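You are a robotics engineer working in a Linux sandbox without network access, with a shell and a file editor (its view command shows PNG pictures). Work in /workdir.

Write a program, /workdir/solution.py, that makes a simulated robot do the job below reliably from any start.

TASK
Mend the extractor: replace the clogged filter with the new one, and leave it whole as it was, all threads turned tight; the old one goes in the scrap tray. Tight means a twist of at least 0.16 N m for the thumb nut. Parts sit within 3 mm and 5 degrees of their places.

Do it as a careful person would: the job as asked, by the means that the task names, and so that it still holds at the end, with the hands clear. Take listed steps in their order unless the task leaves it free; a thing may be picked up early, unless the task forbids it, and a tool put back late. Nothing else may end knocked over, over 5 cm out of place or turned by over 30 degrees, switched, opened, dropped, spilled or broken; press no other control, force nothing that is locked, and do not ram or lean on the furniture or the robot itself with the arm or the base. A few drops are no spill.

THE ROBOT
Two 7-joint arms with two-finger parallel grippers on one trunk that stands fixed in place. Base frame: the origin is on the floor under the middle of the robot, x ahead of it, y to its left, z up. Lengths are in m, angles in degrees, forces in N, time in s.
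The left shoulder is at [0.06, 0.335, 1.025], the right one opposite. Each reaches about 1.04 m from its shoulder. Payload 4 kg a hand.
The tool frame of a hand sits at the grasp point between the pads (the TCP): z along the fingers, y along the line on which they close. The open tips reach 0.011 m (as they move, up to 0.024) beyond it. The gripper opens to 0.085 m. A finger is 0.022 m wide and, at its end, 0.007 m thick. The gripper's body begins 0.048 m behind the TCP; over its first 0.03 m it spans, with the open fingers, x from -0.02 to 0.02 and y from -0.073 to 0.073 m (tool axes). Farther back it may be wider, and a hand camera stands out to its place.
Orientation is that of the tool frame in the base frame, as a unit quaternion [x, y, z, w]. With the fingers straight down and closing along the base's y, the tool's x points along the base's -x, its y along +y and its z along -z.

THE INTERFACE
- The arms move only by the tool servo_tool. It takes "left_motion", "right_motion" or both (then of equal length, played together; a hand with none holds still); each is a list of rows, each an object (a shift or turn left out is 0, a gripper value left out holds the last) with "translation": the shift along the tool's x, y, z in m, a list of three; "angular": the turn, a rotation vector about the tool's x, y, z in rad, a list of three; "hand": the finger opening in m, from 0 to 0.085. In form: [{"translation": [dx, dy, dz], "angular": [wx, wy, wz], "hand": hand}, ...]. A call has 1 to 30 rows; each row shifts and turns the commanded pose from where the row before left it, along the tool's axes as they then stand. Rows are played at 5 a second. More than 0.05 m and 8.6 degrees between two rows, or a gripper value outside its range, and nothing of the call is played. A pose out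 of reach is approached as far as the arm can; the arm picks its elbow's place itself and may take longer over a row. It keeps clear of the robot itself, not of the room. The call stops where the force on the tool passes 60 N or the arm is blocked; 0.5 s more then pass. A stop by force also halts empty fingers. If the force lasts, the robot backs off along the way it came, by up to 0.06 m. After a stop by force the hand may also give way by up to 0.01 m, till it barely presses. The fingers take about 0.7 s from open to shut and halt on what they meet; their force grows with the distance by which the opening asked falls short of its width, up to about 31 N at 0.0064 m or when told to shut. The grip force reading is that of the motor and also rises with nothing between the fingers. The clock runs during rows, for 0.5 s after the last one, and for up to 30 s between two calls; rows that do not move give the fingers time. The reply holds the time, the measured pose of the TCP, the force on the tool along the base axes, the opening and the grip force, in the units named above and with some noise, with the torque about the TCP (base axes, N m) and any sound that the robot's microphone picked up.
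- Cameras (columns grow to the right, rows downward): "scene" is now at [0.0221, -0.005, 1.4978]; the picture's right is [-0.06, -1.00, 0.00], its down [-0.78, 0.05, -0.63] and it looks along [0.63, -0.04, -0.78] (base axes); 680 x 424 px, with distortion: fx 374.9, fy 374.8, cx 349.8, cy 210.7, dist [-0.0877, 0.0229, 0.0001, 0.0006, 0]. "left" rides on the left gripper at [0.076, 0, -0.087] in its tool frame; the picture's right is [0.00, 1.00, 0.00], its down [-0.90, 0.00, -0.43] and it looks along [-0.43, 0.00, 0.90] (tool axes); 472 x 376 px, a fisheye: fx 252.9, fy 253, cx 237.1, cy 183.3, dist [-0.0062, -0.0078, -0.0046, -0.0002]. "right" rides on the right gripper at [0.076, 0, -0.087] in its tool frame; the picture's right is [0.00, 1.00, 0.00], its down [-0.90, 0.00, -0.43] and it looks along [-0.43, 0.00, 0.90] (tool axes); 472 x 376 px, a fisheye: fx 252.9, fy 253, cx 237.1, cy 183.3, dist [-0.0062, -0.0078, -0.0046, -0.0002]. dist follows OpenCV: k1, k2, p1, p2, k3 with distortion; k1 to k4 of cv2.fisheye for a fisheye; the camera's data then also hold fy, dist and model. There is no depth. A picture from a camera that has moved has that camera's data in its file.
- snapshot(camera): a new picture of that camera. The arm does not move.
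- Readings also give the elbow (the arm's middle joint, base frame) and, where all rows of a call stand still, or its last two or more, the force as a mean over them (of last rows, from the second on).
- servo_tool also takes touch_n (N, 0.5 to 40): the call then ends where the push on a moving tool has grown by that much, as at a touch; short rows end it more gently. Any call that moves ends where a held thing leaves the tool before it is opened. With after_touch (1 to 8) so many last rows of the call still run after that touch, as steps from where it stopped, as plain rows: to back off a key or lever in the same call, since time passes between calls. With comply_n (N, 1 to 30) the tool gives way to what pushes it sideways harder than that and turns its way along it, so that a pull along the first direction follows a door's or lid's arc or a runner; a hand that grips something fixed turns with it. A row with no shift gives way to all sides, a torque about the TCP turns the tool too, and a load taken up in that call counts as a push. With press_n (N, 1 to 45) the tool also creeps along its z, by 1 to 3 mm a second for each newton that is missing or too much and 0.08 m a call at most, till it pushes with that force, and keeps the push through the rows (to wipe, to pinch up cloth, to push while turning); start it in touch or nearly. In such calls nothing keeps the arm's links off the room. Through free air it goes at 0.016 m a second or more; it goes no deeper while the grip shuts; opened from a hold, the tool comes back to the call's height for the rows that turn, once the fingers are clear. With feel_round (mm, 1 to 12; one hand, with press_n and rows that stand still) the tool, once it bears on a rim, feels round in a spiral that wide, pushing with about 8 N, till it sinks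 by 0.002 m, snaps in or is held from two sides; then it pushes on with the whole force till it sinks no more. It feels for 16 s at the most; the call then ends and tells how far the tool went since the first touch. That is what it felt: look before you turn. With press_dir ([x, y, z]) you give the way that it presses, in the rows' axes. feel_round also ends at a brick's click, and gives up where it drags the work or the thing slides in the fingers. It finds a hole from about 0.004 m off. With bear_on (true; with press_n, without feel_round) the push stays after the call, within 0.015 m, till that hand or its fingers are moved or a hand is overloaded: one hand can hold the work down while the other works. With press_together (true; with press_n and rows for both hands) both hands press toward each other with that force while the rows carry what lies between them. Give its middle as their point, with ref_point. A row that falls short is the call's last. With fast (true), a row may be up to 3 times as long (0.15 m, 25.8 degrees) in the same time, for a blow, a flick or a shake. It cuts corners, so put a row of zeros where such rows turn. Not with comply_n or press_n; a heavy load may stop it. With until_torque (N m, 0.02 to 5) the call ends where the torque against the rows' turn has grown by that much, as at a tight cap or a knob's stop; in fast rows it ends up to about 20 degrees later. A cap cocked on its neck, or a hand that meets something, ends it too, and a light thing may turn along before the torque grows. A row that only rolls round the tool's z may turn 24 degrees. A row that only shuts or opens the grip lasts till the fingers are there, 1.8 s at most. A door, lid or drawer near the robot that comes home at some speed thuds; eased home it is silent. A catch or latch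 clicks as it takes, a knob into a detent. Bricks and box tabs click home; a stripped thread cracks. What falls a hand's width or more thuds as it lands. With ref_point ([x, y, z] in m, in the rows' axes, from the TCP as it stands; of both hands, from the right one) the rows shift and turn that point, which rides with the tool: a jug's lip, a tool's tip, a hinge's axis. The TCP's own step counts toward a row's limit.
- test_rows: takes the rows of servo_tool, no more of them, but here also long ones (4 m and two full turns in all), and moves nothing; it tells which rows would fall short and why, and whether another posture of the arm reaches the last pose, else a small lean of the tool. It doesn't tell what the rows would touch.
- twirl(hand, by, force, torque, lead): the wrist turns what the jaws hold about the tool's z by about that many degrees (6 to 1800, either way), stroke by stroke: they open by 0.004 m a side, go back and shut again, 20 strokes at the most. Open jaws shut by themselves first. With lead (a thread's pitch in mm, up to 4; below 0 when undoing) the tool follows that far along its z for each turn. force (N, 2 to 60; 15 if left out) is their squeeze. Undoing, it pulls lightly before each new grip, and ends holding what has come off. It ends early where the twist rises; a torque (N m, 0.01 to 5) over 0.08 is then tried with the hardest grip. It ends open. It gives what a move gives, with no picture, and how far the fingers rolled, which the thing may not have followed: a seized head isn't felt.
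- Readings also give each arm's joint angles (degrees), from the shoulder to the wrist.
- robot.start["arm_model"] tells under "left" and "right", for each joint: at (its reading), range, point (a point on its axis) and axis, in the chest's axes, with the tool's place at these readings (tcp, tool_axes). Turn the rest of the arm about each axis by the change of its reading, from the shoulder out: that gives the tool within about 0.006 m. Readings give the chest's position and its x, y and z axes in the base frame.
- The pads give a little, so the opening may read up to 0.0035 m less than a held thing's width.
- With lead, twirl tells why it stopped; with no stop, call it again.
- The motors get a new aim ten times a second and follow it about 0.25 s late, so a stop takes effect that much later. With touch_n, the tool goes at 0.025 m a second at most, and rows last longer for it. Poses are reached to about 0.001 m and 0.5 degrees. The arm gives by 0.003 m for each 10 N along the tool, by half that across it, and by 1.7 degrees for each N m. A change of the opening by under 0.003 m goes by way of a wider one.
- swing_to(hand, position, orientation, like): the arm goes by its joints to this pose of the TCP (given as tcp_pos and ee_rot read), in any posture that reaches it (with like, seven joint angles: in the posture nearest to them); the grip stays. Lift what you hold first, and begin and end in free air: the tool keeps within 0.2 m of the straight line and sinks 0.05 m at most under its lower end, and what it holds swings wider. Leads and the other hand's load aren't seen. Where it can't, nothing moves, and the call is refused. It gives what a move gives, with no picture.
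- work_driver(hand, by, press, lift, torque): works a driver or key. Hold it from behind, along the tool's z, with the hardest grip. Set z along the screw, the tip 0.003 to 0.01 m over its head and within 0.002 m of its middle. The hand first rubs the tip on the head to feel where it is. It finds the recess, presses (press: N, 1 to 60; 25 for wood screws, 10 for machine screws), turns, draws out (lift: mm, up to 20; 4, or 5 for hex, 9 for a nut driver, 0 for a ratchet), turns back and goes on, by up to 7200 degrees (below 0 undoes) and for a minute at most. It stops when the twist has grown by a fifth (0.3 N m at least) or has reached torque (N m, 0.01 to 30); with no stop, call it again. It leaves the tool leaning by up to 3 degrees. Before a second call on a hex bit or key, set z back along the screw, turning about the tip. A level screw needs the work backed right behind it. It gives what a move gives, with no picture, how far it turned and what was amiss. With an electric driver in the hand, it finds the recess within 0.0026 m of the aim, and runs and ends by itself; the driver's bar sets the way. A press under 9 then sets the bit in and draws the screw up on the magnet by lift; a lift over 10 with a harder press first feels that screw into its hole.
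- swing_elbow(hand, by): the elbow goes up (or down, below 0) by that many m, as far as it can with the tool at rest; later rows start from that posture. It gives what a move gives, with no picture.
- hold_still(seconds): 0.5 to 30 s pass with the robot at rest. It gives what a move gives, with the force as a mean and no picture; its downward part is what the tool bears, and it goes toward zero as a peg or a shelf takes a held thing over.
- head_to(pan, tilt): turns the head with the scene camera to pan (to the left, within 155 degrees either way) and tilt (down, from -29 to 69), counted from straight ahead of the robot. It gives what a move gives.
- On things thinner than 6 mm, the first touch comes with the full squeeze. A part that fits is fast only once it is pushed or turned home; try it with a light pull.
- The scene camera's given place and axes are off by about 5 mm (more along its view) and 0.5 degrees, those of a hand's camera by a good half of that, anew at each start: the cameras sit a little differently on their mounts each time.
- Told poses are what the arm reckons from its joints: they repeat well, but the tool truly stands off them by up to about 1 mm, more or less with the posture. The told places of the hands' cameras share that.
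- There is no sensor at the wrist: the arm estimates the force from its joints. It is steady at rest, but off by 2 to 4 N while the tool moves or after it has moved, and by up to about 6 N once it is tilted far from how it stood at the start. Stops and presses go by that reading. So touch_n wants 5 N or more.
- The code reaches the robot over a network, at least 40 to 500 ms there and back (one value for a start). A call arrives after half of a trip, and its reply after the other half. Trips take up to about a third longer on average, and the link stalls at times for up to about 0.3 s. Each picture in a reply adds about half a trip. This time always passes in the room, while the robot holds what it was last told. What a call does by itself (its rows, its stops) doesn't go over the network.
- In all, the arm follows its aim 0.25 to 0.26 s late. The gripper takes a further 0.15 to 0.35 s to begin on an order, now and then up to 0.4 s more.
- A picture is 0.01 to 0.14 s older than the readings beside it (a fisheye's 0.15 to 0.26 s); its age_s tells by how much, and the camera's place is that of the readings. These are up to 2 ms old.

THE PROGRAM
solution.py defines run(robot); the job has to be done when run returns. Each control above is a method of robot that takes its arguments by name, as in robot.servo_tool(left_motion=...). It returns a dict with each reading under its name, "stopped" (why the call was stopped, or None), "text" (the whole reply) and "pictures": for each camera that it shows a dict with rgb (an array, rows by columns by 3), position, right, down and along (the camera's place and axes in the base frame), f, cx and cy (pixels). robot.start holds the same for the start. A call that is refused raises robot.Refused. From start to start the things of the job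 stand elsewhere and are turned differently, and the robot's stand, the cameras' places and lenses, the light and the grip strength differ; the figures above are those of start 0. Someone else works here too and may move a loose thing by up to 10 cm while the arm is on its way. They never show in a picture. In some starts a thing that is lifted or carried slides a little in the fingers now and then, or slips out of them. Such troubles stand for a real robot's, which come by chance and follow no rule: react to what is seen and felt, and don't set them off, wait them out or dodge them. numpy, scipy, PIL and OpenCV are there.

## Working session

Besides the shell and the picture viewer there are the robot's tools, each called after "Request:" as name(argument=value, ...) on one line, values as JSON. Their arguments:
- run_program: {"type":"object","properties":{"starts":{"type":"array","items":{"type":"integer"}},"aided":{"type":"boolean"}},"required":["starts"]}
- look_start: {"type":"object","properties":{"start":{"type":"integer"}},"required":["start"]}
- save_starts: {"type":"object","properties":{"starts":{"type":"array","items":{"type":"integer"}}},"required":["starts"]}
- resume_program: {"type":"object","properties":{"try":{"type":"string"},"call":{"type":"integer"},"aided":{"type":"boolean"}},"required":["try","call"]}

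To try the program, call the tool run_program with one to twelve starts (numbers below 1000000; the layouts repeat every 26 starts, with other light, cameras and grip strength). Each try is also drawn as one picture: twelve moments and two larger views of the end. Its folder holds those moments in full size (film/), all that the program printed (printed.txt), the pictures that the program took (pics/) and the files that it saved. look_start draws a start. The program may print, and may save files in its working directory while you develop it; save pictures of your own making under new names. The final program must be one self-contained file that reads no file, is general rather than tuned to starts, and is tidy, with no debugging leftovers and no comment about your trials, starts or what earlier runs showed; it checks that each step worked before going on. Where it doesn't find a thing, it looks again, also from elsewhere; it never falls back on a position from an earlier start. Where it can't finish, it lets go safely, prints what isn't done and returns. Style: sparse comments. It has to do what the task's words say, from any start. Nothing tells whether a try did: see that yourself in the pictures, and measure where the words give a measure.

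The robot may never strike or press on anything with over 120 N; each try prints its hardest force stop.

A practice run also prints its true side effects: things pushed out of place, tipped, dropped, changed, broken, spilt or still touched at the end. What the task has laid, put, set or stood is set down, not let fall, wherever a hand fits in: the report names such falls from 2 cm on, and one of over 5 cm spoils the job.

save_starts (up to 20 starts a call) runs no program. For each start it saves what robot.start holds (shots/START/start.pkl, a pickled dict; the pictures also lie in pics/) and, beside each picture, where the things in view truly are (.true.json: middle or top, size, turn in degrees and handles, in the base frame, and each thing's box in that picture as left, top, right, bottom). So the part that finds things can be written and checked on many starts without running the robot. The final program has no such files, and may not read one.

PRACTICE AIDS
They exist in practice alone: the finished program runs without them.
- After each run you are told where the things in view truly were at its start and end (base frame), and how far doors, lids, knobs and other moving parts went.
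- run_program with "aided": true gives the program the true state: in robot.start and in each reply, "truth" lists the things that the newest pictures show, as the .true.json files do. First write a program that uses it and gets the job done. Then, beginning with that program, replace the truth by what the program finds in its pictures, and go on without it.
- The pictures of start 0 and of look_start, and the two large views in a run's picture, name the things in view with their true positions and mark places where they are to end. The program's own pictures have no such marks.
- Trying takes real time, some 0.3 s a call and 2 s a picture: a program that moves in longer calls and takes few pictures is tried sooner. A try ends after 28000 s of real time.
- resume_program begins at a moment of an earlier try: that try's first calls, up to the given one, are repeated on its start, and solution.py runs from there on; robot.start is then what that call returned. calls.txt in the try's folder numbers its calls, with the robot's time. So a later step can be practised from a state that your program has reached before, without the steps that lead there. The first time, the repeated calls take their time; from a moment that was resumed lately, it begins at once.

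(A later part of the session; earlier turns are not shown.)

Request:
run_program(starts=[324,325,326,327,328,329,330,331,332,333,334,335])

```text
start 324: the program ran to its end; ended at 1003 s after 425 calls; force stops 0; side effects: none; picture: runs/036_start324/film.png
truly, at the start (base frame, m): new filter middle [0.641, -0.327, 0.752], turned -80.0 degrees; filter guard middle [0.598, -0.105, 0.83], turned -90.0 degrees; thumb nut middle [0.598, -0.032, 0.831], turned -90.0 degrees; thumb nut middle [0.598, -0.178, 0.831], turned -90.0 degrees; clogged filter middle [0.598, -0.105, 0.804], turned -90.0 degrees; scrap top [0.577, 0.078, 0.744], turned -92.0 degrees; scrap tray middle [0.577, 0.078, 0.755], turned -92.0 degrees; fume extractor middle [0.598, -0.105, 0.787], turned -90.0 degrees; green lead middle [0.473, 0.372, 0.742]; red lead middle [0.573, 0.372, 0.742]
truly, at the end (base frame, m): new filter middle [0.598, -0.104, 0.804], turned -90.0 degrees; filter guard middle [0.598, -0.105, 0.83], turned -90.0 degrees; thumb nut middle [0.598, -0.032, 0.831], turned 127.0 degrees; thumb nut middle [0.597, -0.178, 0.831], turned -50.0 degrees; clogged filter middle [0.567, 0.077, 0.756], turned -92.0 degrees; scrap top [0.577, 0.078, 0.744], turned -92.0 degrees; green lead middle [0.473, 0.372, 0.742]; green plug middle [0.451, 0.494, 0.746], turned -86.0 degrees; green plug middle [0.495, 0.494, 0.746], turned -98.0 degrees; red plug middle [0.551, 0.494, 0.746], turned -82.0 degrees; red lead middle [0.573, 0.372, 0.742]; pink mailer left inner wall middle [0.548, -0.54, 0.741], turned to -0.0 degrees (shut 90.0, open 0.0); red plug middle [0.595, 0.494, 0.746], turned -96.0 degrees; pink mailer left wall top middle [0.548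, -0.57, 0.741], turned to -0.0 degrees (shut 90.0, open 0.0); pink mailer left front ear middle [0.47, -0.609, 0.741], turned to -0.0 degrees (shut 90.0, open 0.0); pink mailer left outer wall middle [0.548, -0.601, 0.741], turned to -0.0 degrees (shut 90.0, open 0.0)
truly, parts that move: pink mailer left inner wall turns from 90 (shut) to 0 (open) degrees: -0 at the start, -0 to -0 on the way, -0 at the end; pink mailer left wall top turns from 90 (shut) to 0 (open) degrees: -0 at the start, -0 to -0 on the way, -0 at the end; pink mailer left front ear turns from 90 (shut) to 0 (open) degrees: -0 at the start, -0 to -0 on the way, -0 at the end; pink mailer left outer wall turns from 90 (shut) to 0 (open) degrees: -0 at the start, -0 to -0 on the way, -0 at the end; pink mailer left back ear turns from 90 (shut) to 0 (open) degrees: 0 at the start, 0 to 0 on the way, 0 at the end; pink mailer front wall turns from 90 (shut) to 0 (open) degrees: 0 at the start, 0 to 0 on the way, 0 at the end; pink mailer left lid wing turns from 90 (shut) to 0 (open) degrees: 0 at the start, 0 to 0 on the way, 0 at the end
Done: find the parts.
Done: calibrate the right camera.
Done: calibrate the left camera.
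Done: take off the left thumb nut.
Done: take off the right thumb nut.
Done: take off the guard.
Done: put the clogged filter in the scrap tray.
Done: fit the new filter.
Trying to fit the guard: the guard is no longer there
Done: fit the guard.
Done: fit and tighten the right thumb nut.
Done: fit and tighten the left thumb nut.
Done: see that the clogged filter is still in the scrap tray.
Done: clear the left hand.
Done: clear the right hand.

start 325: the program ran to its end; ended at 823 s after 371 calls; force stops 0; side effects: none; picture: runs/036_start325/film.png
truly, at the start (base frame, m): new filter middle [0.588, -0.224, 0.752], turned 73.0 degrees; filter guard middle [0.648, -0.005, 0.83], turned -90.0 degrees; thumb nut middle [0.648, 0.068, 0.831], turned -90.0 degrees; thumb nut middle [0.648, -0.078, 0.831], turned -90.0 degrees; clogged filter middle [0.648, -0.005, 0.804], turned -90.0 degrees; scrap top [0.61, 0.203, 0.744], turned -100.0 degrees; scrap tray middle [0.61, 0.203, 0.755], turned -100.0 degrees; fume extractor middle [0.648, -0.005, 0.787], turned -90.0 degrees
truly, at the end (base frame, m): new filter middle [0.572, -0.283, 0.752], turned 90.0 degrees; filter guard middle [0.748, -0.299, 0.752], turned -90.0 degrees; thumb nut middle [0.532, 0.068, 0.749], turned 31.0 degrees; thumb nut middle [0.701, -0.147, 0.749], turned -18.0 degrees; clogged filter middle [0.599, 0.206, 0.756], turned -100.0 degrees; scrap top [0.61, 0.203, 0.744], turned -100.0 degrees; green lead middle [0.523, 0.472, 0.742]; pink mailer left front ear middle [0.52, -0.51, 0.741], turned to -0.0 degrees (shut 90.0, open 0.0); pink mailer left inner wall middle [0.598, -0.44, 0.741], turned to -0.0 degrees (shut 90.0, open 0.0); pink mailer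 left wall top middle [0.598, -0.47, 0.741], turned to -0.0 degrees (shut 90.0, open 0.0); pink mailer left outer wall middle [0.598, -0.501, 0.741], turned to -0.0 degrees (shut 90.0, open 0.0); green plug middle [0.501, 0.594, 0.746], turned -86.0 degrees; red lead middle [0.623, 0.472, 0.742]; green plug middle [0.545, 0.594, 0.746], turned -98.0 degrees; pink mailer front wall middle [0.519, -0.615, 0.741], turned to 0.0 degrees (shut 90.0, open 0.0); red plug middle [0.601, 0.594, 0.746], turned -82.0 degrees
truly, parts that move: pink mailer left front ear turns from 90 (shut) to 0 (open) degrees: -0 at the start, -0 to -0 on the way, -0 at the end; pink mailer left inner wall turns from 90 (shut) to 0 (open) degrees: -0 at the start, -0 to -0 on the way, -0 at the end; pink mailer left wall top turns from 90 (shut) to 0 (open) degrees: -0 at the start, -0 to -0 on the way, -0 at the end; pink mailer left outer wall turns from 90 (shut) to 0 (open) degrees: -0 at the start, -0 to -0 on the way, -0 at the end; pink mailer front wall turns from 90 (shut) to 0 (open) degrees: 0 at the start, 0 to 0 on the way, 0 at the end; pink mailer left back ear turns from 90 (shut) to 0 (open) degrees: 0 at the start, 0 to 0 on the way, 0 at the end; pink mailer left lid wing turns from 90 (shut) to 0 (open) degrees: 0 at the start, 0 to 0 on the way, 0 at the end; pink mailer lid turns from 90 (shut) to 0 (open) degrees: -0 at the start, -0 to -0 on the way, -0 at the end
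Done: find the parts.
Done: calibrate the right camera.
Done: calibrate the left camera.
Done: take off the left thumb nut.
Done: take off the right thumb nut.
Done: take off the guard.
Done: put the clogged filter in the scrap tray.
Trying to fit the new filter: the new filter slipped out of the fingers
Not done: could not fit the new filter; the later steps are left undone too.
Done: clear the left hand.
Done: clear the right hand.

start 326: the program ran to its end; ended at 1008 s after 460 calls; force stops 0; side effects: none; picture: runs/036_start326/film.png
truly, at the start (base frame, m): new filter middle [0.693, -0.258, 0.752], turned -148.0 degrees; filter guard middle [0.698, -0.055, 0.83], turned -90.0 degrees; thumb nut middle [0.698, 0.018, 0.831], turned -90.0 degrees; thumb nut middle [0.698, -0.128, 0.831], turned -90.0 degrees; clogged filter middle [0.698, -0.055, 0.804], turned -90.0 degrees; scrap top [0.679, 0.134, 0.744], turned -93.0 degrees; fume extractor middle [0.698, -0.055, 0.787], turned -90.0 degrees; pink mailer left inner wall middle [0.648, -0.49, 0.741], turned to -0.0 degrees (shut 90.0, open 0.0); scrap tray middle [0.679, 0.134, 0.755], turned -93.0 degrees; pink mailer left wall top middle [0.648, -0.52, 0.741], turned to -0.0 degrees (shut 90.0, open 0.0); pink mailer left front ear middle [0.57, -0.56, 0.741], turned to -0.0 degrees (shut 90.0, open 0.0)
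truly, at the end (base frame, m): new filter middle [0.697, -0.055, 0.804], turned -91.0 degrees; filter guard middle [0.698, -0.055, 0.83], turned -91.0 degrees; thumb nut middle [0.698, 0.018, 0.831], turned -8.0 degrees; thumb nut middle [0.696, -0.128, 0.831], turned 3.0 degrees; clogged filter middle [0.667, 0.134, 0.756], turned -93.0 degrees; scrap top [0.679, 0.134, 0.744], turned -93.0 degrees; green lead middle [0.573, 0.422, 0.742]; green plug middle [0.551, 0.544, 0.746], turned -86.0 degrees; pink mailer left front ear middle [0.57, -0.56, 0.741], turned to -0.0 degrees (shut 90.0, open 0.0); green plug middle [0.595, 0.544, 0.746], turned -98.0 degrees; pink mailer left inner wall middle [0.648, -0.49, 0.741], turned to -0.0 degrees (shut 90.0, open 0.0); red lead middle [0.673, 0.422, 0.742]; pink mailer left wall top middle [0.648, -0.52, 0.741], turned to -0.0 degrees (shut 90.0, open 0.0); red plug middle [0.651, 0.544, 0.746], turned -82.0 degrees; pink mailer left outer wall middle [0.648, -0.551, 0.741], turned to -0.0 degrees (shut 90.0, open 0.0); pink mailer front wall middle [0.569, -0.665, 0.741], turned to 0.0 degrees (shut 90.0, open 0.0)
truly, parts that move: pink mailer left inner wall turns from 90 (shut) to 0 (open) degrees: -0 at the start, -0 to -0 on the way, -0 at the end; pink mailer left wall top turns from 90 (shut) to 0 (open) degrees: -0 at the start, -0 to -0 on the way, -0 at the end; pink mailer left front ear turns from 90 (shut) to 0 (open) degrees: -0 at the start, -0 to -0 on the way, -0 at the end; pink mailer left outer wall turns from 90 (shut) to 0 (open) degrees: -0 at the start, -0 to -0 on the way, -0 at the end; pink mailer front wall turns from 90 (shut) to 0 (open) degrees: 0 at the start, 0 to 0 on the way, 0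 at the end; pink mailer left back ear turns from 90 (shut) to 0 (open) degrees: 0 at the start, 0 to 0 on the way, 0 at the end; pink mailer left lid wing turns from 90 (shut) to 0 (open) degrees: 0 at the start, 0 to 0 on the way, 0 at the end; pink mailer back wall turns from 90 (shut) to 0 (open) degrees: -0 at the start, -0 to -0 on the way, -0 at the end
Done: find the parts.
Done: calibrate the right camera.
Done: calibrate the left camera.
Done: take off the left thumb nut.
Done: take off the right thumb nut.
Done: take off the guard.
Done: put the clogged filter in the scrap tray.
Done: fit the new filter.
Done: fit the guard.
Trying to fit and tighten the right thumb nut: the thumb nut is no longer there
Done: fit and tighten the right thumb nut.
Done: fit and tighten the left thumb nut.
Done: see that the clogged filter is still in the scrap tray.
Done: clear the left hand.
Done: clear the right hand.

start 327: the program ran to its end; ended at 981 s after 422 calls; force stops 0; side effects: none; picture: runs/036_start327/film.png
truly, at the start (base frame, m): new filter middle [0.718, -0.3, 0.752], turned -130.0 degrees; filter guard middle [0.698, -0.055, 0.83], turned -90.0 degrees; thumb nut middle [0.698, 0.018, 0.831], turned -90.0 degrees; thumb nut middle [0.698, -0.128, 0.831], turned -90.0 degrees; clogged filter middle [0.698, -0.055, 0.804], turned -90.0 degrees; scrap top [0.632, 0.147, 0.744], turned -94.0 degrees; scrap tray middle [0.632, 0.147, 0.755], turned -94.0 degrees; pink mailer left inner wall middle [0.648, -0.49, 0.741], turned to -0.0 degrees (shut 90.0, open 0.0); fume extractor middle [0.698, -0.055, 0.787], turned -90.0 degrees; pink mailer left front ear middle [0.57, -0.56, 0.741], turned to -0.0 degrees (shut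 90.0, open 0.0); pink mailer left wall top middle [0.648, -0.52, 0.741], turned to -0.0 degrees (shut 90.0, open 0.0); green lead middle [0.573, 0.422, 0.742]
truly, at the end (base frame, m): new filter middle [0.697, -0.054, 0.804], turned -90.0 degrees; filter guard middle [0.697, -0.054, 0.83], turned -90.0 degrees; thumb nut middle [0.697, 0.018, 0.831], turned -55.0 degrees; thumb nut middle [0.698, -0.128, 0.831], turned -55.0 degrees; clogged filter middle [0.62, 0.147, 0.756], turned -94.0 degrees; scrap top [0.632, 0.147, 0.744], turned -94.0 degrees; green lead middle [0.573, 0.422, 0.742]; green plug middle [0.551, 0.544, 0.746], turned -86.0 degrees; green plug middle [0.595, 0.544, 0.746], turned -98.0 degrees; pink mailer left front ear middle [0.57, -0.56, 0.741], turned to -0.0 degrees (shut 90.0, open 0.0); pink mailer left inner wall middle [0.648, -0.49, 0.741], turned to -0.0 degrees (shut 90.0, open 0.0); red lead middle [0.673, 0.422, 0.742]; pink mailer left wall top middle [0.648, -0.52, 0.741], turned to -0.0 degrees (shut 90.0, open 0.0); red plug middle [0.651, 0.544, 0.746], turned -82.0 degrees; pink mailer left outer wall middle [0.648, -0.551, 0.741], turned to -0.0 degrees (shut 90.0, open 0.0); red plug middle [0.695, 0.544, 0.746], turned -96.0 degrees
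truly, parts that move: pink mailer left inner wall turns from 90 (shut) to 0 (open) degrees: -0 at the start, -0 to -0 on the way, -0 at the end; pink mailer left front ear turns from 90 (shut) to 0 (open) degrees: -0 at the start, -0 to -0 on the way, -0 at the end; pink mailer left wall top turns from 90 (shut) to 0 (open) degrees: -0 at the start, -0 to -0 on the way, -0 at the end; pink mailer left outer wall turns from 90 (shut) to 0 (open) degrees: -0 at the start, -0 to -0 on the way, -0 at the end; pink mailer front wall turns from 90 (shut) to 0 (open) degrees: 0 at the start, 0 to 0 on the way, 0 at the end; pink mailer left back ear turns from 90 (shut) to 0 (open) degrees: 0 at the start, 0 to 0 on the way, 0 at the end; pink mailer left lid wing turns from 90 (shut) to 0 (open) degrees: 0 at the start, 0 to 0 on the way, 0 at the end
Done: find the parts.
Done: calibrate the right camera.
Done: calibrate the left camera.
Done: take off the left thumb nut.
Done: take off the right thumb nut.
Done: take off the guard.
Done: put the clogged filter in the scrap tray.
Done: fit the new filter.
Done: fit the guard.
Done: fit and tighten the right thumb nut.
Done: fit and tighten the left thumb nut.
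Done: see that the clogged filter is still in the scrap tray.
Done: clear the left hand.
Done: clear the right hand.

start 328: the program ran to its end; ended at 1055 s after 407 calls; force stops 0; side effects: none; picture: runs/036_start328/film.png
truly, at the start (base frame, m): new filter middle [0.714, -0.141, 0.752], turned 9.0 degrees; filter guard middle [0.698, 0.095, 0.83], turned -90.0 degrees; thumb nut middle [0.698, 0.168, 0.831], turned -90.0 degrees; thumb nut middle [0.698, 0.022, 0.831], turned -90.0 degrees; clogged filter middle [0.698, 0.095, 0.804], turned -90.0 degrees; scrap top [0.635, 0.276, 0.744], turned -91.0 degrees; scrap tray middle [0.635, 0.276, 0.755], turned -91.0 degrees; fume extractor middle [0.698, 0.095, 0.787], turned -90.0 degrees; pink mailer left inner wall middle [0.648, -0.34, 0.741], turned to -0.0 degrees (shut 90.0, open 0.0); pink mailer left front ear middle [0.57, -0.41, 0.741], turned to -0.0 degrees (shut 90.0, open 0.0); green lead middle [0.573, 0.572, 0.742]; pink mailer left wall top middle [0.648, -0.37, 0.741], turned to -0.0 degrees (shut 90.0, open 0.0)
truly, at the end (base frame, m): new filter middle [0.698, 0.095, 0.804], turned 90.0 degrees; filter guard middle [0.698, 0.095, 0.83], turned -90.0 degrees; thumb nut middle [0.698, 0.167, 0.831], turned -53.0 degrees; thumb nut middle [0.697, 0.021, 0.831], turned 157.0 degrees; clogged filter middle [0.623, 0.275, 0.756], turned -91.0 degrees; scrap top [0.635, 0.276, 0.744], turned -91.0 degrees; pink mailer left front ear middle [0.57, -0.41, 0.741], turned to -0.0 degrees (shut 90.0, open 0.0); pink mailer front wall middle [0.569, -0.515, 0.741], turned to 0.0 degrees (shut 90.0, open 0.0); pink mailer left outer wall middle [0.648, -0.401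, 0.741], turned to -0.0 degrees (shut 90.0, open 0.0); green lead middle [0.573, 0.572, 0.742]; pink mailer left wall top middle [0.648, -0.37, 0.741], turned to -0.0 degrees (shut 90.0, open 0.0); pink mailer left inner wall middle [0.648, -0.34, 0.741], turned to -0.0 degrees (shut 90.0, open 0.0); scrap tray middle [0.635, 0.276, 0.755], turned -91.0 degrees; pink mailer middle [0.648, -0.515, 0.741], turned -90.0 degrees; pink mailer right front ear middle [0.57, -0.621, 0.741], turned to -0.0 degrees (shut 90.0, open 0.0); pink mailer left back ear middle [0.726, -0.41, 0.741], turned to 0.0 degrees (shut 90.0, open 0.0)
truly, parts that move: pink mailer left inner wall turns from 90 (shut) to 0 (open) degrees: -0 at the start, -0 to -0 on the way, -0 at the end; pink mailer left front ear turns from 90 (shut) to 0 (open) degrees: -0 at the start, -0 to -0 on the way, -0 at the end; pink mailer left wall top turns from 90 (shut) to 0 (open) degrees: -0 at the start, -0 to -0 on the way, -0 at the end; pink mailer front wall turns from 90 (shut) to 0 (open) degrees: 0 at the start, 0 to 0 on the way, 0 at the end; pink mailer left outer wall turns from 90 (shut) to 0 (open) degrees: -0 at the start, -0 to -0 on the way, -0 at the end; pink mailer right front ear turns from 90 (shut) to 0 (open) degrees: -0 at the start, -0 to -0 on the way, -0 at the end; pink mailer left back ear turns from 90 (shut) to 0 (open) degrees: 0 at the start, 0 to 0 on the way, 0 at the end; pink mailer left lid wing turns from 90 (shut) to 0 (open) degrees: 0 at the start, 0 to 0 on the way, 0 at the end
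Done: find the parts.
Done: calibrate the left camera.
Done: calibrate the right camera.
Done: take off the left thumb nut.
Done: take off the right thumb nut.
Done: take off the guard.
Done: put the clogged filter in the scrap tray.
Done: fit the new filter.
Done: fit the guard.
Done: fit and tighten the right thumb nut.
Done: fit and tighten the left thumb nut.
Done: see that the clogged filter is still in the scrap tray.
Done: clear the left hand.
Done: clear the right hand.

start 329: the program ran to its end; ended at 1034 s after 432 calls; force stops 0; side effects: none; picture: runs/036_start329/film.png
truly, at the start (base frame, m): new filter middle [0.704, -0.318, 0.752], turned 125.0 degrees; filter guard middle [0.698, -0.005, 0.83], turned -90.0 degrees; thumb nut middle [0.698, 0.068, 0.831], turned -90.0 degrees; thumb nut middle [0.698, -0.078, 0.831], turned -90.0 degrees; clogged filter middle [0.698, -0.005, 0.804], turned -90.0 degrees; scrap top [0.731, 0.188, 0.744], turned -89.0 degrees; fume extractor middle [0.698, -0.005, 0.787], turned -90.0 degrees; pink mailer left inner wall middle [0.648, -0.44, 0.741], turned to -0.0 degrees (shut 90.0, open 0.0); pink mailer left wall top middle [0.648, -0.47, 0.741], turned to -0.0 degrees (shut 90.0, open 0.0); pink mailer left front ear middle [0.57, -0.509, 0.741], turned to -0.0 degrees (shut 90.0, open 0.0); scrap tray middle [0.731, 0.188, 0.755], turned -89.0 degrees; pink mailer left outer wall middle [0.648, -0.501, 0.741], turned to -0.0 degrees (shut 90.0, open 0.0)
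truly, at the end (base frame, m): new filter middle [0.698, -0.004, 0.804], turned 90.0 degrees; filter guard middle [0.698, -0.004, 0.83], turned -90.0 degrees; thumb nut middle [0.698, 0.068, 0.831], turned -80.0 degrees; thumb nut middle [0.698, -0.078, 0.831], turned -52.0 degrees; clogged filter middle [0.719, 0.188, 0.756], turned -89.0 degrees; scrap top [0.731, 0.188, 0.744], turned -89.0 degrees; green lead middle [0.573, 0.472, 0.742]; pink mailer left front ear middle [0.57, -0.509, 0.741], turned to -0.0 degrees (shut 90.0, open 0.0); green plug middle [0.551, 0.594, 0.746], turned -86.0 degrees; pink mailer left inner wall middle [0.648, -0.44, 0.741], turned to -0.0 degrees (shut 90.0, open 0.0); pink mailer left wall top middle [0.648, -0.47, 0.741], turned to -0.0 degrees (shut 90.0, open 0.0); pink mailer left outer wall middle [0.648, -0.501, 0.741], turned to -0.0 degrees (shut 90.0, open 0.0); green plug middle [0.595, 0.594, 0.746], turned -98.0 degrees; red lead middle [0.673, 0.472, 0.742]; pink mailer front wall middle [0.569, -0.615, 0.741], turned to 0.0 degrees (shut 90.0, open 0.0); red plug middle [0.651, 0.594, 0.746], turned -82.0 degrees
truly, parts that move: pink mailer left inner wall turns from 90 (shut) to 0 (open) degrees: -0 at the start, -0 to -0 on the way, -0 at the end; pink mailer left wall top turns from 90 (shut) to 0 (open) degrees: -0 at the start, -0 to -0 on the way, -0 at the end; pink mailer left front ear turns from 90 (shut) to 0 (open) degrees: -0 at the start, -0 to -0 on the way, -0 at the end; pink mailer left outer wall turns from 90 (shut) to 0 (open) degrees: -0 at the start, -0 to -0 on the way, -0 at the end; pink mailer front wall turns from 90 (shut) to 0 (open) degrees: 0 at the start, 0 to 0 on the way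, 0 at the end; pink mailer left back ear turns from 90 (shut) to 0 (open) degrees: 0 at the start, 0 to 0 on the way, 0 at the end; pink mailer left lid wing turns from 90 (shut) to 0 (open) degrees: 0 at the start, 0 to 0 on the way, 0 at the end; pink mailer back wall turns from 90 (shut) to 0 (open) degrees: -0 at the start, -0 to -0 on the way, -0 at the end
Done: find the parts.
Done: calibrate the right camera.
Done: calibrate the left camera.
Done: take off the left thumb nut.
Done: take off the right thumb nut.
Done: take off the guard.
Done: put the clogged filter in the scrap tray.
Done: fit the new filter.
Done: fit the guard.
Done: fit and tighten the right thumb nut.
Done: fit and tighten the left thumb nut.
Done: see that the clogged filter is still in the scrap tray.
Done: clear the left hand.
Done: clear the right hand.

start 330: the program ran to its end; ended at 959 s after 425 calls; force stops 0; side effects: none; picture: runs/036_start330/film.png
truly, at the start (base frame, m): new filter middle [0.618, -0.256, 0.752], turned -129.0 degrees; filter guard middle [0.648, -0.055, 0.83], turned -90.0 degrees; thumb nut middle [0.648, 0.018, 0.831], turned -90.0 degrees; thumb nut middle [0.648, -0.128, 0.831], turned -90.0 degrees; clogged filter middle [0.648, -0.055, 0.804], turned -90.0 degrees; scrap top [0.578, 0.173, 0.744], turned -89.0 degrees; scrap tray middle [0.578, 0.173, 0.755], turned -89.0 degrees; fume extractor middle [0.648, -0.055, 0.787], turned -90.0 degrees; pink mailer left inner wall middle [0.598, -0.49, 0.741], turned to -0.0 degrees (shut 90.0, open 0.0); pink mailer left wall top middle [0.598, -0.52, 0.741], turned to -0.0 degrees (shut 90.0, open 0.0); pink mailer left front ear middle [0.52, -0.56, 0.741], turned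 to -0.0 degrees (shut 90.0, open 0.0); pink mailer left outer wall middle [0.598, -0.551, 0.741], turned to -0.0 degrees (shut 90.0, open 0.0); green lead middle [0.523, 0.422, 0.742]
truly, at the end (base frame, m): new filter middle [0.648, -0.055, 0.804], turned -90.0 degrees; filter guard middle [0.647, -0.054, 0.83], turned -89.0 degrees; thumb nut middle [0.647, 0.018, 0.831], turned -57.0 degrees; thumb nut middle [0.647, -0.128, 0.831], turned -57.0 degrees; clogged filter middle [0.566, 0.172, 0.756], turned -89.0 degrees; scrap top [0.578, 0.173, 0.744], turned -89.0 degrees; green lead middle [0.523, 0.422, 0.742]; green plug middle [0.501, 0.544, 0.746], turned -86.0 degrees; green plug middle [0.545, 0.544, 0.746], turned -98.0 degrees; pink mailer left front ear middle [0.52, -0.56, 0.741], turned to -0.0 degrees (shut 90.0, open 0.0); pink mailer left inner wall middle [0.598, -0.49, 0.741], turned to -0.0 degrees (shut 90.0, open 0.0); red lead middle [0.623, 0.422, 0.742]; pink mailer left wall top middle [0.598, -0.52, 0.741], turned to -0.0 degrees (shut 90.0, open 0.0); red plug middle [0.601, 0.544, 0.746], turned -82.0 degrees; pink mailer left outer wall middle [0.598, -0.551, 0.741], turned to -0.0 degrees (shut 90.0, open 0.0); red plug middle [0.645, 0.544, 0.746], turned -96.0 degrees
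truly, parts that move: pink mailer left inner wall turns from 90 (shut) to 0 (open) degrees: -0 at the start, -0 to -0 on the way, -0 at the end; pink mailer left wall top turns from 90 (shut) to 0 (open) degrees: -0 at the start, -0 to -0 on the way, -0 at the end; pink mailer left front ear turns from 90 (shut) to 0 (open) degrees: -0 at the start, -0 to -0 on the way, -0 at the end; pink mailer left outer wall turns from 90 (shut) to 0 (open) degrees: -0 at the start, -0 to -0 on the way, -0 at the end; pink mailer front wall turns from 90 (shut) to 0 (open) degrees: 0 at the start, 0 to 0 on the way, 0 at the end; pink mailer left back ear turns from 90 (shut) to 0 (open) degrees: 0 at the start, 0 to 0 on the way, 0 at the end; pink mailer left lid wing turns from 90 (shut) to 0 (open) degrees: 0 at the start, 0 to 0 on the way, 0 at the end
Done: find the parts.
Done: calibrate the right camera.
Done: calibrate the left camera.
Done: take off the left thumb nut.
Done: take off the right thumb nut.
Done: take off the guard.
Done: put the clogged filter in the scrap tray.
Done: fit the new filter.
Done: fit the guard.
Done: fit and tighten the right thumb nut.
Done: fit and tighten the left thumb nut.
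Done: see that the clogged filter is still in the scrap tray.
Done: clear the left hand.
Done: clear the right hand.

start 331: the program ran to its end; ended at 980 s after 432 calls; force stops 0; side effects: none; picture: runs/036_start331/film.png
truly, at the start (base frame, m): new filter middle [0.552, -0.275, 0.752], turned 64.0 degrees; filter guard middle [0.598, -0.005, 0.83], turned -90.0 degrees; thumb nut middle [0.598, 0.068, 0.831], turned -90.0 degrees; thumb nut middle [0.598, -0.078, 0.831], turned -90.0 degrees; clogged filter middle [0.598, -0.005, 0.804], turned -90.0 degrees; scrap top [0.614, 0.221, 0.744], turned -90.0 degrees; scrap tray middle [0.614, 0.221, 0.755], turned -90.0 degrees; fume extractor middle [0.598, -0.005, 0.787], turned -90.0 degrees; green lead middle [0.473, 0.472, 0.742]; red lead middle [0.573, 0.472, 0.742]
truly, at the end (base frame, m): new filter middle [0.597, -0.005, 0.804], turned 91.0 degrees; filter guard middle [0.597, -0.004, 0.83], turned -89.0 degrees; thumb nut middle [0.596, 0.068, 0.831], turned -53.0 degrees; thumb nut middle [0.598, -0.078, 0.831], turned -53.0 degrees; clogged filter middle [0.602, 0.221, 0.756], turned -90.0 degrees; scrap top [0.614, 0.221, 0.744], turned -90.0 degrees; green lead middle [0.473, 0.472, 0.742]; pink mailer left front ear middle [0.47, -0.509, 0.741], turned to -0.0 degrees (shut 90.0, open 0.0); pink mailer left inner wall middle [0.548, -0.44, 0.741], turned to -0.0 degrees (shut 90.0, open 0.0); pink mailer left wall top middle [0.548, -0.47, 0.741], turned to -0.0 degrees (shut 90.0, open 0.0); pink mailer left outer wall middle [0.548, -0.501, 0.741], turned to -0.0 degrees (shut 90.0, open 0.0); red lead middle [0.573, 0.472, 0.742]; green plug middle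 [0.451, 0.594, 0.746], turned -86.0 degrees; green plug middle [0.495, 0.594, 0.746], turned -98.0 degrees; pink mailer front wall middle [0.469, -0.615, 0.741], turned to 0.0 degrees (shut 90.0, open 0.0); red plug middle [0.551, 0.594, 0.746], turned -82.0 degrees
truly, parts that move: pink mailer left front ear turns from 90 (shut) to 0 (open) degrees: -0 at the start, -0 to -0 on the way, -0 at the end; pink mailer left inner wall turns from 90 (shut) to 0 (open) degrees: -0 at the start, -0 to -0 on the way, -0 at the end; pink mailer left wall top turns from 90 (shut) to 0 (open) degrees: -0 at the start, -0 to -0 on the way, -0 at the end; pink mailer left outer wall turns from 90 (shut) to 0 (open) degrees: -0 at the start, -0 to -0 on the way, -0 at the end; pink mailer front wall turns from 90 (shut) to 0 (open) degrees: 0 at the start, 0 to 0 on the way, 0 at the end; pink mailer left back ear turns from 90 (shut) to 0 (open) degrees: 0 at the start, 0 to 0 on the way, 0 at the end; pink mailer left lid wing turns from 90 (shut) to 0 (open) degrees: 0 at the start, 0 to 0 on the way, 0 at the end
Done: find the parts.
Done: calibrate the right camera.
Done: calibrate the left camera.
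Done: take off the left thumb nut.
Done: take off the right thumb nut.
Done: take off the guard.
Done: put the clogged filter in the scrap tray.
Done: fit the new filter.
Trying to fit the guard: the guard slipped out of the fingers
Done: fit the guard.
Done: fit and tighten the right thumb nut.
Done: fit and tighten the left thumb nut.
Done: see that the clogged filter is still in the scrap tray.
Done: clear the left hand.
Done: clear the right hand.

start 332: the program ran to its end; ended at 957 s after 434 calls; force stops 0; side effects: none; picture: runs/036_start332/film.png
truly, at the start (base frame, m): new filter middle [0.593, -0.23, 0.752], turned -35.0 degrees; filter guard middle [0.648, -0.005, 0.83], turned -90.0 degrees; thumb nut middle [0.648, 0.068, 0.831], turned -90.0 degrees; thumb nut middle [0.648, -0.078, 0.831], turned -90.0 degrees; clogged filter middle [0.648, -0.005, 0.804], turned -90.0 degrees; scrap top [0.601, 0.204, 0.744], turned -79.0 degrees; scrap tray middle [0.601, 0.204, 0.755], turned -79.0 degrees; fume extractor middle [0.648, -0.005, 0.787], turned -90.0 degrees; pink mailer left inner wall middle [0.598, -0.44, 0.741], turned to -0.0 degrees (shut 90.0, open 0.0); pink mailer left wall top middle [0.598, -0.47, 0.741], turned to -0.0 degrees (shut 90.0, open 0.0); pink mailer left front ear middle [0.52, -0.509, 0.741], turned to -0.0 degrees (shut 90.0, open 0.0); pink mailer left outer wall middle [0.598, -0.501, 0.741], turned to -0.0 degrees (shut 90.0, open 0.0); pink mailer left back ear middle [0.676, -0.509, 0.741], turned to 0.0 degrees (shut 90.0, open 0.0); green lead middle [0.523, 0.472, 0.742]
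truly, at the end (base frame, m): new filter middle [0.647, -0.005, 0.804], turned -90.0 degrees; filter guard middle [0.648, -0.004, 0.83], turned -89.0 degrees; thumb nut middle [0.646, 0.068, 0.831], turned -6.0 degrees; thumb nut middle [0.648, -0.078, 0.831], turned -55.0 degrees; clogged filter middle [0.589, 0.202, 0.756], turned -78.0 degrees; scrap top [0.601, 0.204, 0.744], turned -79.0 degrees; green lead middle [0.523, 0.472, 0.742]; pink mailer left front ear middle [0.52, -0.509, 0.741], turned to -0.0 degrees (shut 90.0, open 0.0); pink mailer left inner wall middle [0.598, -0.44, 0.741], turned to -0.0 degrees (shut 90.0, open 0.0); pink mailer left wall top middle [0.598, -0.47, 0.741], turned to -0.0 degrees (shut 90.0, open 0.0); pink mailer left outer wall middle [0.598, -0.501, 0.741], turned to -0.0 degrees (shut 90.0, open 0.0); green plug middle [0.501, 0.594, 0.746], turned -86.0 degrees; red lead middle [0.623, 0.472, 0.742]; green plug middle [0.545, 0.594, 0.746], turned -98.0 degrees; pink mailer front wall middle [0.519, -0.615, 0.741], turned to 0.0 degrees (shut 90.0, open 0.0); red plug middle [0.601, 0.594, 0.746], turned -82.0 degrees
truly, parts that move: pink mailer left inner wall turns from 90 (shut) to 0 (open) degrees: -0 at the start, -0 to -0 on the way, -0 at the end; pink mailer left wall top turns from 90 (shut) to 0 (open) degrees: -0 at the start, -0 to -0 on the way, -0 at the end; pink mailer left front ear turns from 90 (shut) to 0 (open) degrees: -0 at the start, -0 to -0 on the way, -0 at the end; pink mailer left outer wall turns from 90 (shut) to 0 (open) degrees: -0 at the start, -0 to -0 on the way, -0 at the end; pink mailer left back ear turns from 90 (shut) to 0 (open) degrees: 0 at the start, 0 to 0 on the way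, 0 at the end; pink mailer front wall turns from 90 (shut) to 0 (open) degrees: 0 at the start, 0 to 0 on the way, 0 at the end; pink mailer left lid wing turns from 90 (shut) to 0 (open) degrees: 0 at the start, 0 to 0 on the way, 0 at the end
Done: find the parts.
Done: calibrate the right camera.
Done: calibrate the left camera.
Done: take off the left thumb nut.
Done: take off the right thumb nut.
Done: take off the guard.
Done: put the clogged filter in the scrap tray.
Done: fit the new filter.
Done: fit the guard.
Done: fit and tighten the right thumb nut.
Done: fit and tighten the left thumb nut.
Done: see that the clogged filter is still in the scrap tray.
Done: clear the left hand.
Done: clear the right hand.

start 333: the program ran to its end; ended at 959 s after 445 calls; force stops 0; side effects: none; picture: runs/036_start333/film.png
truly, at the start (base frame, m): new filter middle [0.557, -0.276, 0.752], turned -35.0 degrees; filter guard middle [0.598, -0.055, 0.83], turned -90.0 degrees; thumb nut middle [0.598, 0.018, 0.831], turned -90.0 degrees; thumb nut middle [0.598, -0.128, 0.831], turned -90.0 degrees; clogged filter middle [0.598, -0.055, 0.804], turned -90.0 degrees; scrap top [0.589, 0.173, 0.744], turned -88.0 degrees; scrap tray middle [0.589, 0.173, 0.755], turned -88.0 degrees; fume extractor middle [0.598, -0.055, 0.787], turned -90.0 degrees; green lead middle [0.473, 0.422, 0.742]; red lead middle [0.573, 0.422, 0.742]; pink mailer left inner wall middle [0.548, -0.49, 0.741], turned to -0.0 degrees (shut 90.0, open 0.0); pink mailer left wall top middle [0.548, -0.52, 0.741], turned to -0.0 degrees (shut 90.0, open 0.0)
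truly, at the end (base frame, m): new filter middle [0.597, -0.056, 0.804], turned -90.0 degrees; filter guard middle [0.598, -0.055, 0.83], turned -90.0 degrees; thumb nut middle [0.597, 0.018, 0.831], turned -57.0 degrees; thumb nut middle [0.597, -0.128, 0.831], turned -53.0 degrees; clogged filter middle [0.578, 0.172, 0.756], turned -89.0 degrees; scrap top [0.59, 0.173, 0.744], turned -88.0 degrees; green lead middle [0.473, 0.422, 0.742]; green plug middle [0.451, 0.544, 0.746], turned -86.0 degrees; red lead middle [0.573, 0.422, 0.742]; pink mailer left inner wall middle [0.548, -0.49, 0.741], turned to -0.0 degrees (shut 90.0, open 0.0); green plug middle [0.495, 0.544, 0.746], turned -98.0 degrees; pink mailer left front ear middle [0.47, -0.559, 0.741], turned to -0.0 degrees (shut 90.0, open 0.0); pink mailer left wall top middle [0.548, -0.52, 0.741], turned to -0.0 degrees (shut 90.0, open 0.0); red plug middle [0.551, 0.544, 0.746], turned -82.0 degrees; pink mailer left outer wall middle [0.548, -0.551, 0.741], turned to -0.0 degrees (shut 90.0, open 0.0); red plug middle [0.595, 0.544, 0.746], turned -96.0 degrees
truly, parts that move: pink mailer left inner wall turns from 90 (shut) to 0 (open) degrees: -0 at the start, -0 to -0 on the way, -0 at the end; pink mailer left wall top turns from 90 (shut) to 0 (open) degrees: -0 at the start, -0 to -0 on the way, -0 at the end; pink mailer left front ear turns from 90 (shut) to 0 (open) degrees: -0 at the start, -0 to -0 on the way, -0 at the end; pink mailer left outer wall turns from 90 (shut) to 0 (open) degrees: -0 at the start, -0 to -0 on the way, -0 at the end; pink mailer left back ear turns from 90 (shut) to 0 (open) degrees: 0 at the start, 0 to 0 on the way, 0 at the end; pink mailer front wall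 turns from 90 (shut) to 0 (open) degrees: 0 at the start, 0 to 0 on the way, 0 at the end
Done: find the parts.
Done: calibrate the right camera.
Done: calibrate the left camera.
Done: take off the left thumb nut.
Done: take off the right thumb nut.
Done: take off the guard.
Done: put the clogged filter in the scrap tray.
Done: fit the new filter.
Done: fit the guard.
Done: fit and tighten the right thumb nut.
Done: fit and tighten the left thumb nut.
Done: see that the clogged filter is still in the scrap tray.
Done: clear the left hand.
Done: clear the right hand.

start 334: the program ran to its end; ended at 1066 s after 416 calls; force stops 0; side effects: none; picture: runs/036_start334/film.png
truly, at the start (base frame, m): new filter middle [0.759, -0.212, 0.752], turned 140.0 degrees; filter guard middle [0.698, 0.045, 0.83], turned -90.0 degrees; thumb nut middle [0.698, 0.118, 0.831], turned -90.0 degrees; thumb nut middle [0.698, -0.028, 0.831], turned -90.0 degrees; clogged filter middle [0.698, 0.045, 0.804], turned -90.0 degrees; scrap top [0.72, 0.242, 0.744], turned -101.0 degrees; scrap tray middle [0.72, 0.242, 0.755], turned -101.0 degrees; fume extractor middle [0.698, 0.045, 0.787], turned -90.0 degrees; pink mailer left inner wall middle [0.648, -0.39, 0.741], turned to -0.0 degrees (shut 90.0, open 0.0); pink mailer left wall top middle [0.648, -0.42, 0.741], turned to -0.0 degrees (shut 90.0, open 0.0); pink mailer left front ear middle [0.57, -0.46, 0.741], turned to -0.0 degrees (shut 90.0, open 0.0); pink mailer left outer wall middle [0.648, -0.451, 0.741], turned to -0.0 degrees (shut 90.0, open 0.0); green lead middle [0.573, 0.522, 0.742]
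truly, at the end (base frame, m): new filter middle [0.697, 0.045, 0.804], turned -90.0 degrees; filter guard middle [0.698, 0.044, 0.83], turned -90.0 degrees; thumb nut middle [0.698, 0.117, 0.831], turned -54.0 degrees; thumb nut middle [0.697, -0.029, 0.831], turned -39.0 degrees; clogged filter middle [0.709, 0.244, 0.756], turned -101.0 degrees; scrap top [0.72, 0.242, 0.744], turned -101.0 degrees; pink mailer left front ear middle [0.57, -0.46, 0.741], turned to -0.0 degrees (shut 90.0, open 0.0); green lead middle [0.573, 0.522, 0.742]; pink mailer front wall middle [0.569, -0.565, 0.741], turned to 0.0 degrees (shut 90.0, open 0.0); pink mailer left inner wall middle [0.648, -0.39, 0.741], turned to -0.0 degrees (shut 90.0, open 0.0); pink mailer left wall top middle [0.648, -0.42, 0.741], turned to -0.0 degrees (shut 90.0, open 0.0); pink mailer left outer wall middle [0.648, -0.451, 0.741], turned to -0.0 degrees (shut 90.0, open 0.0); green plug middle [0.551, 0.644, 0.746], turned -86.0 degrees; red lead middle [0.673, 0.522, 0.742]; pink mailer middle [0.648, -0.565, 0.741], turned -90.0 degrees; pink mailer right front ear middle [0.57, -0.671, 0.741], turned to -0.0 degrees (shut 90.0, open 0.0)
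truly, parts that move: pink mailer left inner wall turns from 90 (shut) to 0 (open) degrees: -0 at the start, -0 to -0 on the way, -0 at the end; pink mailer left wall top turns from 90 (shut) to 0 (open) degrees: -0 at the start, -0 to -0 on the way, -0 at the end; pink mailer left front ear turns from 90 (shut) to 0 (open) degrees: -0 at the start, -0 to -0 on the way, -0 at the end; pink mailer left outer wall turns from 90 (shut) to 0 (open) degrees: -0 at the start, -0 to -0 on the way, -0 at the end; pink mailer front wall turns from 90 (shut) to 0 (open) degrees: 0 at the start, 0 to 0 on the way, 0 at the end; pink mailer right front ear turns from 90 (shut) to 0 (open) degrees: -0 at the start, -0 to -0 on the way, -0 at the end; pink mailer left back ear turns from 90 (shut) to 0 (open) degrees: 0 at the start, 0 to 0 on the way, 0 at the end; pink mailer left lid wing turns from 90 (shut) to 0 (open) degrees: 0 at the start, 0 to 0 on the way, 0 at the end
Done: find the parts.
Done: calibrate the left camera.
Done: calibrate the right camera.
Done: take off the left thumb nut.
Done: take off the right thumb nut.
Done: take off the guard.
Done: put the clogged filter in the scrap tray.
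Done: fit the new filter.
Done: fit the guard.
Done: fit and tighten the right thumb nut.
Done: fit and tighten the left thumb nut.
Done: see that the clogged filter is still in the scrap tray.
Done: clear the left hand.
Done: clear the right hand.

start 335: the program ran to its end; ended at 1068 s after 429 calls; force stops 0; side effects: none; picture: runs/036_start335/film.png
truly, at the start (base frame, m): new filter middle [0.715, -0.133, 0.752], turned 107.0 degrees; filter guard middle [0.698, 0.095, 0.83], turned -90.0 degrees; thumb nut middle [0.698, 0.168, 0.831], turned -90.0 degrees; thumb nut middle [0.698, 0.022, 0.831], turned -90.0 degrees; clogged filter middle [0.698, 0.095, 0.804], turned -90.0 degrees; scrap top [0.641, 0.321, 0.744], turned -93.0 degrees; scrap tray middle [0.641, 0.321, 0.755], turned -93.0 degrees; pink mailer left inner wall middle [0.648, -0.34, 0.741], turned to -0.0 degrees (shut 90.0, open 0.0); fume extractor middle [0.698, 0.095, 0.787], turned -90.0 degrees; pink mailer left wall top middle [0.648, -0.37, 0.741], turned to -0.0 degrees (shut 90.0, open 0.0); pink mailer left front ear middle [0.57, -0.41, 0.741], turned to -0.0 degrees (shut 90.0, open 0.0); pink mailer left outer wall middle [0.648, -0.401, 0.741], turned to -0.0 degrees (shut 90.0, open 0.0); pink mailer left back ear middle [0.726, -0.41, 0.741], turned to 0.0 degrees (shut 90.0, open 0.0); green lead middle [0.573, 0.572, 0.742]
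truly, at the end (base frame, m): new filter middle [0.697, 0.094, 0.804], turned 90.0 degrees; filter guard middle [0.698, 0.094, 0.83], turned -90.0 degrees; thumb nut middle [0.697, 0.168, 0.831], turned 68.0 degrees; thumb nut middle [0.697, 0.022, 0.831], turned 127.0 degrees; clogged filter middle [0.628, 0.322, 0.756], turned -93.0 degrees; scrap top [0.641, 0.321, 0.744], turned -93.0 degrees; pink mailer left front ear middle [0.57, -0.41, 0.741], turned to -0.0 degrees (shut 90.0, open 0.0); pink mailer front wall middle [0.569, -0.515, 0.741], turned to 0.0 degrees (shut 90.0, open 0.0); pink mailer left outer wall middle [0.648, -0.401, 0.741], turned to -0.0 degrees (shut 90.0, open 0.0); green lead middle [0.573, 0.572, 0.742]; pink mailer left wall top middle [0.648, -0.37, 0.741], turned to -0.0 degrees (shut 90.0, open 0.0); scrap tray middle [0.641, 0.321, 0.755], turned -93.0 degrees; pink mailer left inner wall middle [0.648, -0.34, 0.741], turned to -0.0 degrees (shut 90.0, open 0.0); pink mailer middle [0.648, -0.515, 0.741], turned -90.0 degrees; pink mailer right front ear middle [0.57, -0.621, 0.741], turned to -0.0 degrees (shut 90.0, open 0.0); pink mailer left back ear middle [0.726, -0.41, 0.741], turned to 0.0 degrees (shut 90.0, open 0.0)
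truly, parts that move: pink mailer left inner wall turns from 90 (shut) to 0 (open) degrees: -0 at the start, -0 to -0 on the way, -0 at the end; pink mailer left wall top turns from 90 (shut) to 0 (open) degrees: -0 at the start, -0 to -0 on the way, -0 at the end; pink mailer left front ear turns from 90 (shut) to 0 (open) degrees: -0 at the start, -0 to -0 on the way, -0 at the end; pink mailer left outer wall turns from 90 (shut) to 0 (open) degrees: -0 at the start, -0 to -0 on the way, -0 at the end; pink mailer left back ear turns from 90 (shut) to 0 (open) degrees: 0 at the start, 0 to 0 on the way, 0 at the end; pink mailer front wall turns from 90 (shut) to 0 (open) degrees: 0 at the start, 0 to 0 on the way, 0 at the end; pink mailer right front ear turns from 90 (shut) to 0 (open) degrees: -0 at the start, -0 to -0 on the way, -0 at the end; pink mailer left lid wing turns from 90 (shut) to 0 (open) degrees: 0 at the start, 0 to 0 on the way, 0 at the end
Done: find the parts.
Done: calibrate the left camera.
Done: calibrate the right camera.
Done: take off the left thumb nut.
Done: take off the right thumb nut.
Done: take off the guard.
Done: put the clogged filter in the scrap tray.
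Done: fit the new filter.
Done: fit the guard.
Done: fit and tighten the right thumb nut.
Done: fit and tighten the left thumb nut.
Done: see that the clogged filter is still in the scrap tray.
Done: clear the left hand.
Done: clear the right hand.
```

```bash
cd /workdir && md5sum solution.py dev/final_036.py && ls runs/036_start325 runs/036_start325/pics | head -150 && cat runs/036_start325/printed.txt
```

```text
9e9aeb78d49f3ed0156c35fcf0296d11  solution.py
9e9aeb78d49f3ed0156c35fcf0296d11  dev/final_036.py
runs/036_start325:
calls.txt
film
film.png
pics
printed.txt
solution.py

runs/036_start325/pics:
000_left.json
000_left.png
000_right.json
000_right.png
000_scene.json
000_scene.png
005_scene.json
005_scene.png
009_right.json
009_right.png
013_right.json
013_right.png
027_left.json
027_left.png
031_left.json
031_left.png
035_left.json
035_left.png
040_left.json
040_left.png
045_left.json
045_left.png
053_left.json
053_left.png
062_left.json
062_left.png
070_left.json
070_left.png
075_left.json
075_left.png
079_left.json
079_left.png
088_left.json
088_left.png
093_right.json
093_right.png
097_right.json
097_right.png
102_right.json
102_right.png
111_right.json
111_right.png
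119_right.json
119_right.png
126_right.json
126_right.png
132_right.json
132_right.png
137_right.json
137_right.png
144_right.json
144_right.png
147_right.json
147_right.png
152_right.json
152_right.png
160_right.json
160_right.png
164_right.json
164_right.png
172_right.json
172_right.png
177_left.json
177_left.png
180_left.json
180_left.png
184_left.json
184_left.png
192_left.json
192_left.png
195_left.json
195_left.png
198_left.json
198_left.png
207_left.json
207_left.png
210_left.json
210_left.png
214_right.json
214_right.png
217_right.json
217_right.png
221_scene.json
221_scene.png
224_right.json
224_right.png
228_right.json
228_right.png
234_right.json
234_right.png
243_right.json
243_right.png
247_right.json
247_right.png
256_right.json
256_right.png
260_right.json
260_right.png
267_right.json
267_right.png
270_right.json
270_right.png
278_right.json
278_right.png
283_right.json
283_right.png
289_right.json
289_right.png
292_right.json
292_right.png
300_right.json
300_right.png
305_right.json
305_right.png
311_right.json
311_right.png
314_right.json
314_right.png
323_right.json
323_right.png
327_right.json
327_right.png
335_right.json
335_right.png
340_right.json
340_right.png
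348_right.json
348_right.png
352_right.json
352_right.png
362_right.json
362_right.png
368_right.json
368_right.png
372_right.json
372_right.png
382_right.json
382_right.png
386_right.json
386_right.png
394_right.json
Done: find the parts.
Done: calibrate the right camera.
Done: calibrate the left camera.
Done: take off the left thumb nut.
Done: take off the right thumb nut.
Done: take off the guard.
Done: put the clogged filter in the scrap tray.
Trying to fit the new filter: the new filter slipped out of the fingers
Not done: could not fit the new filter; the later steps are left undone too.
Done: clear the left hand.
Done: clear the right hand.
```

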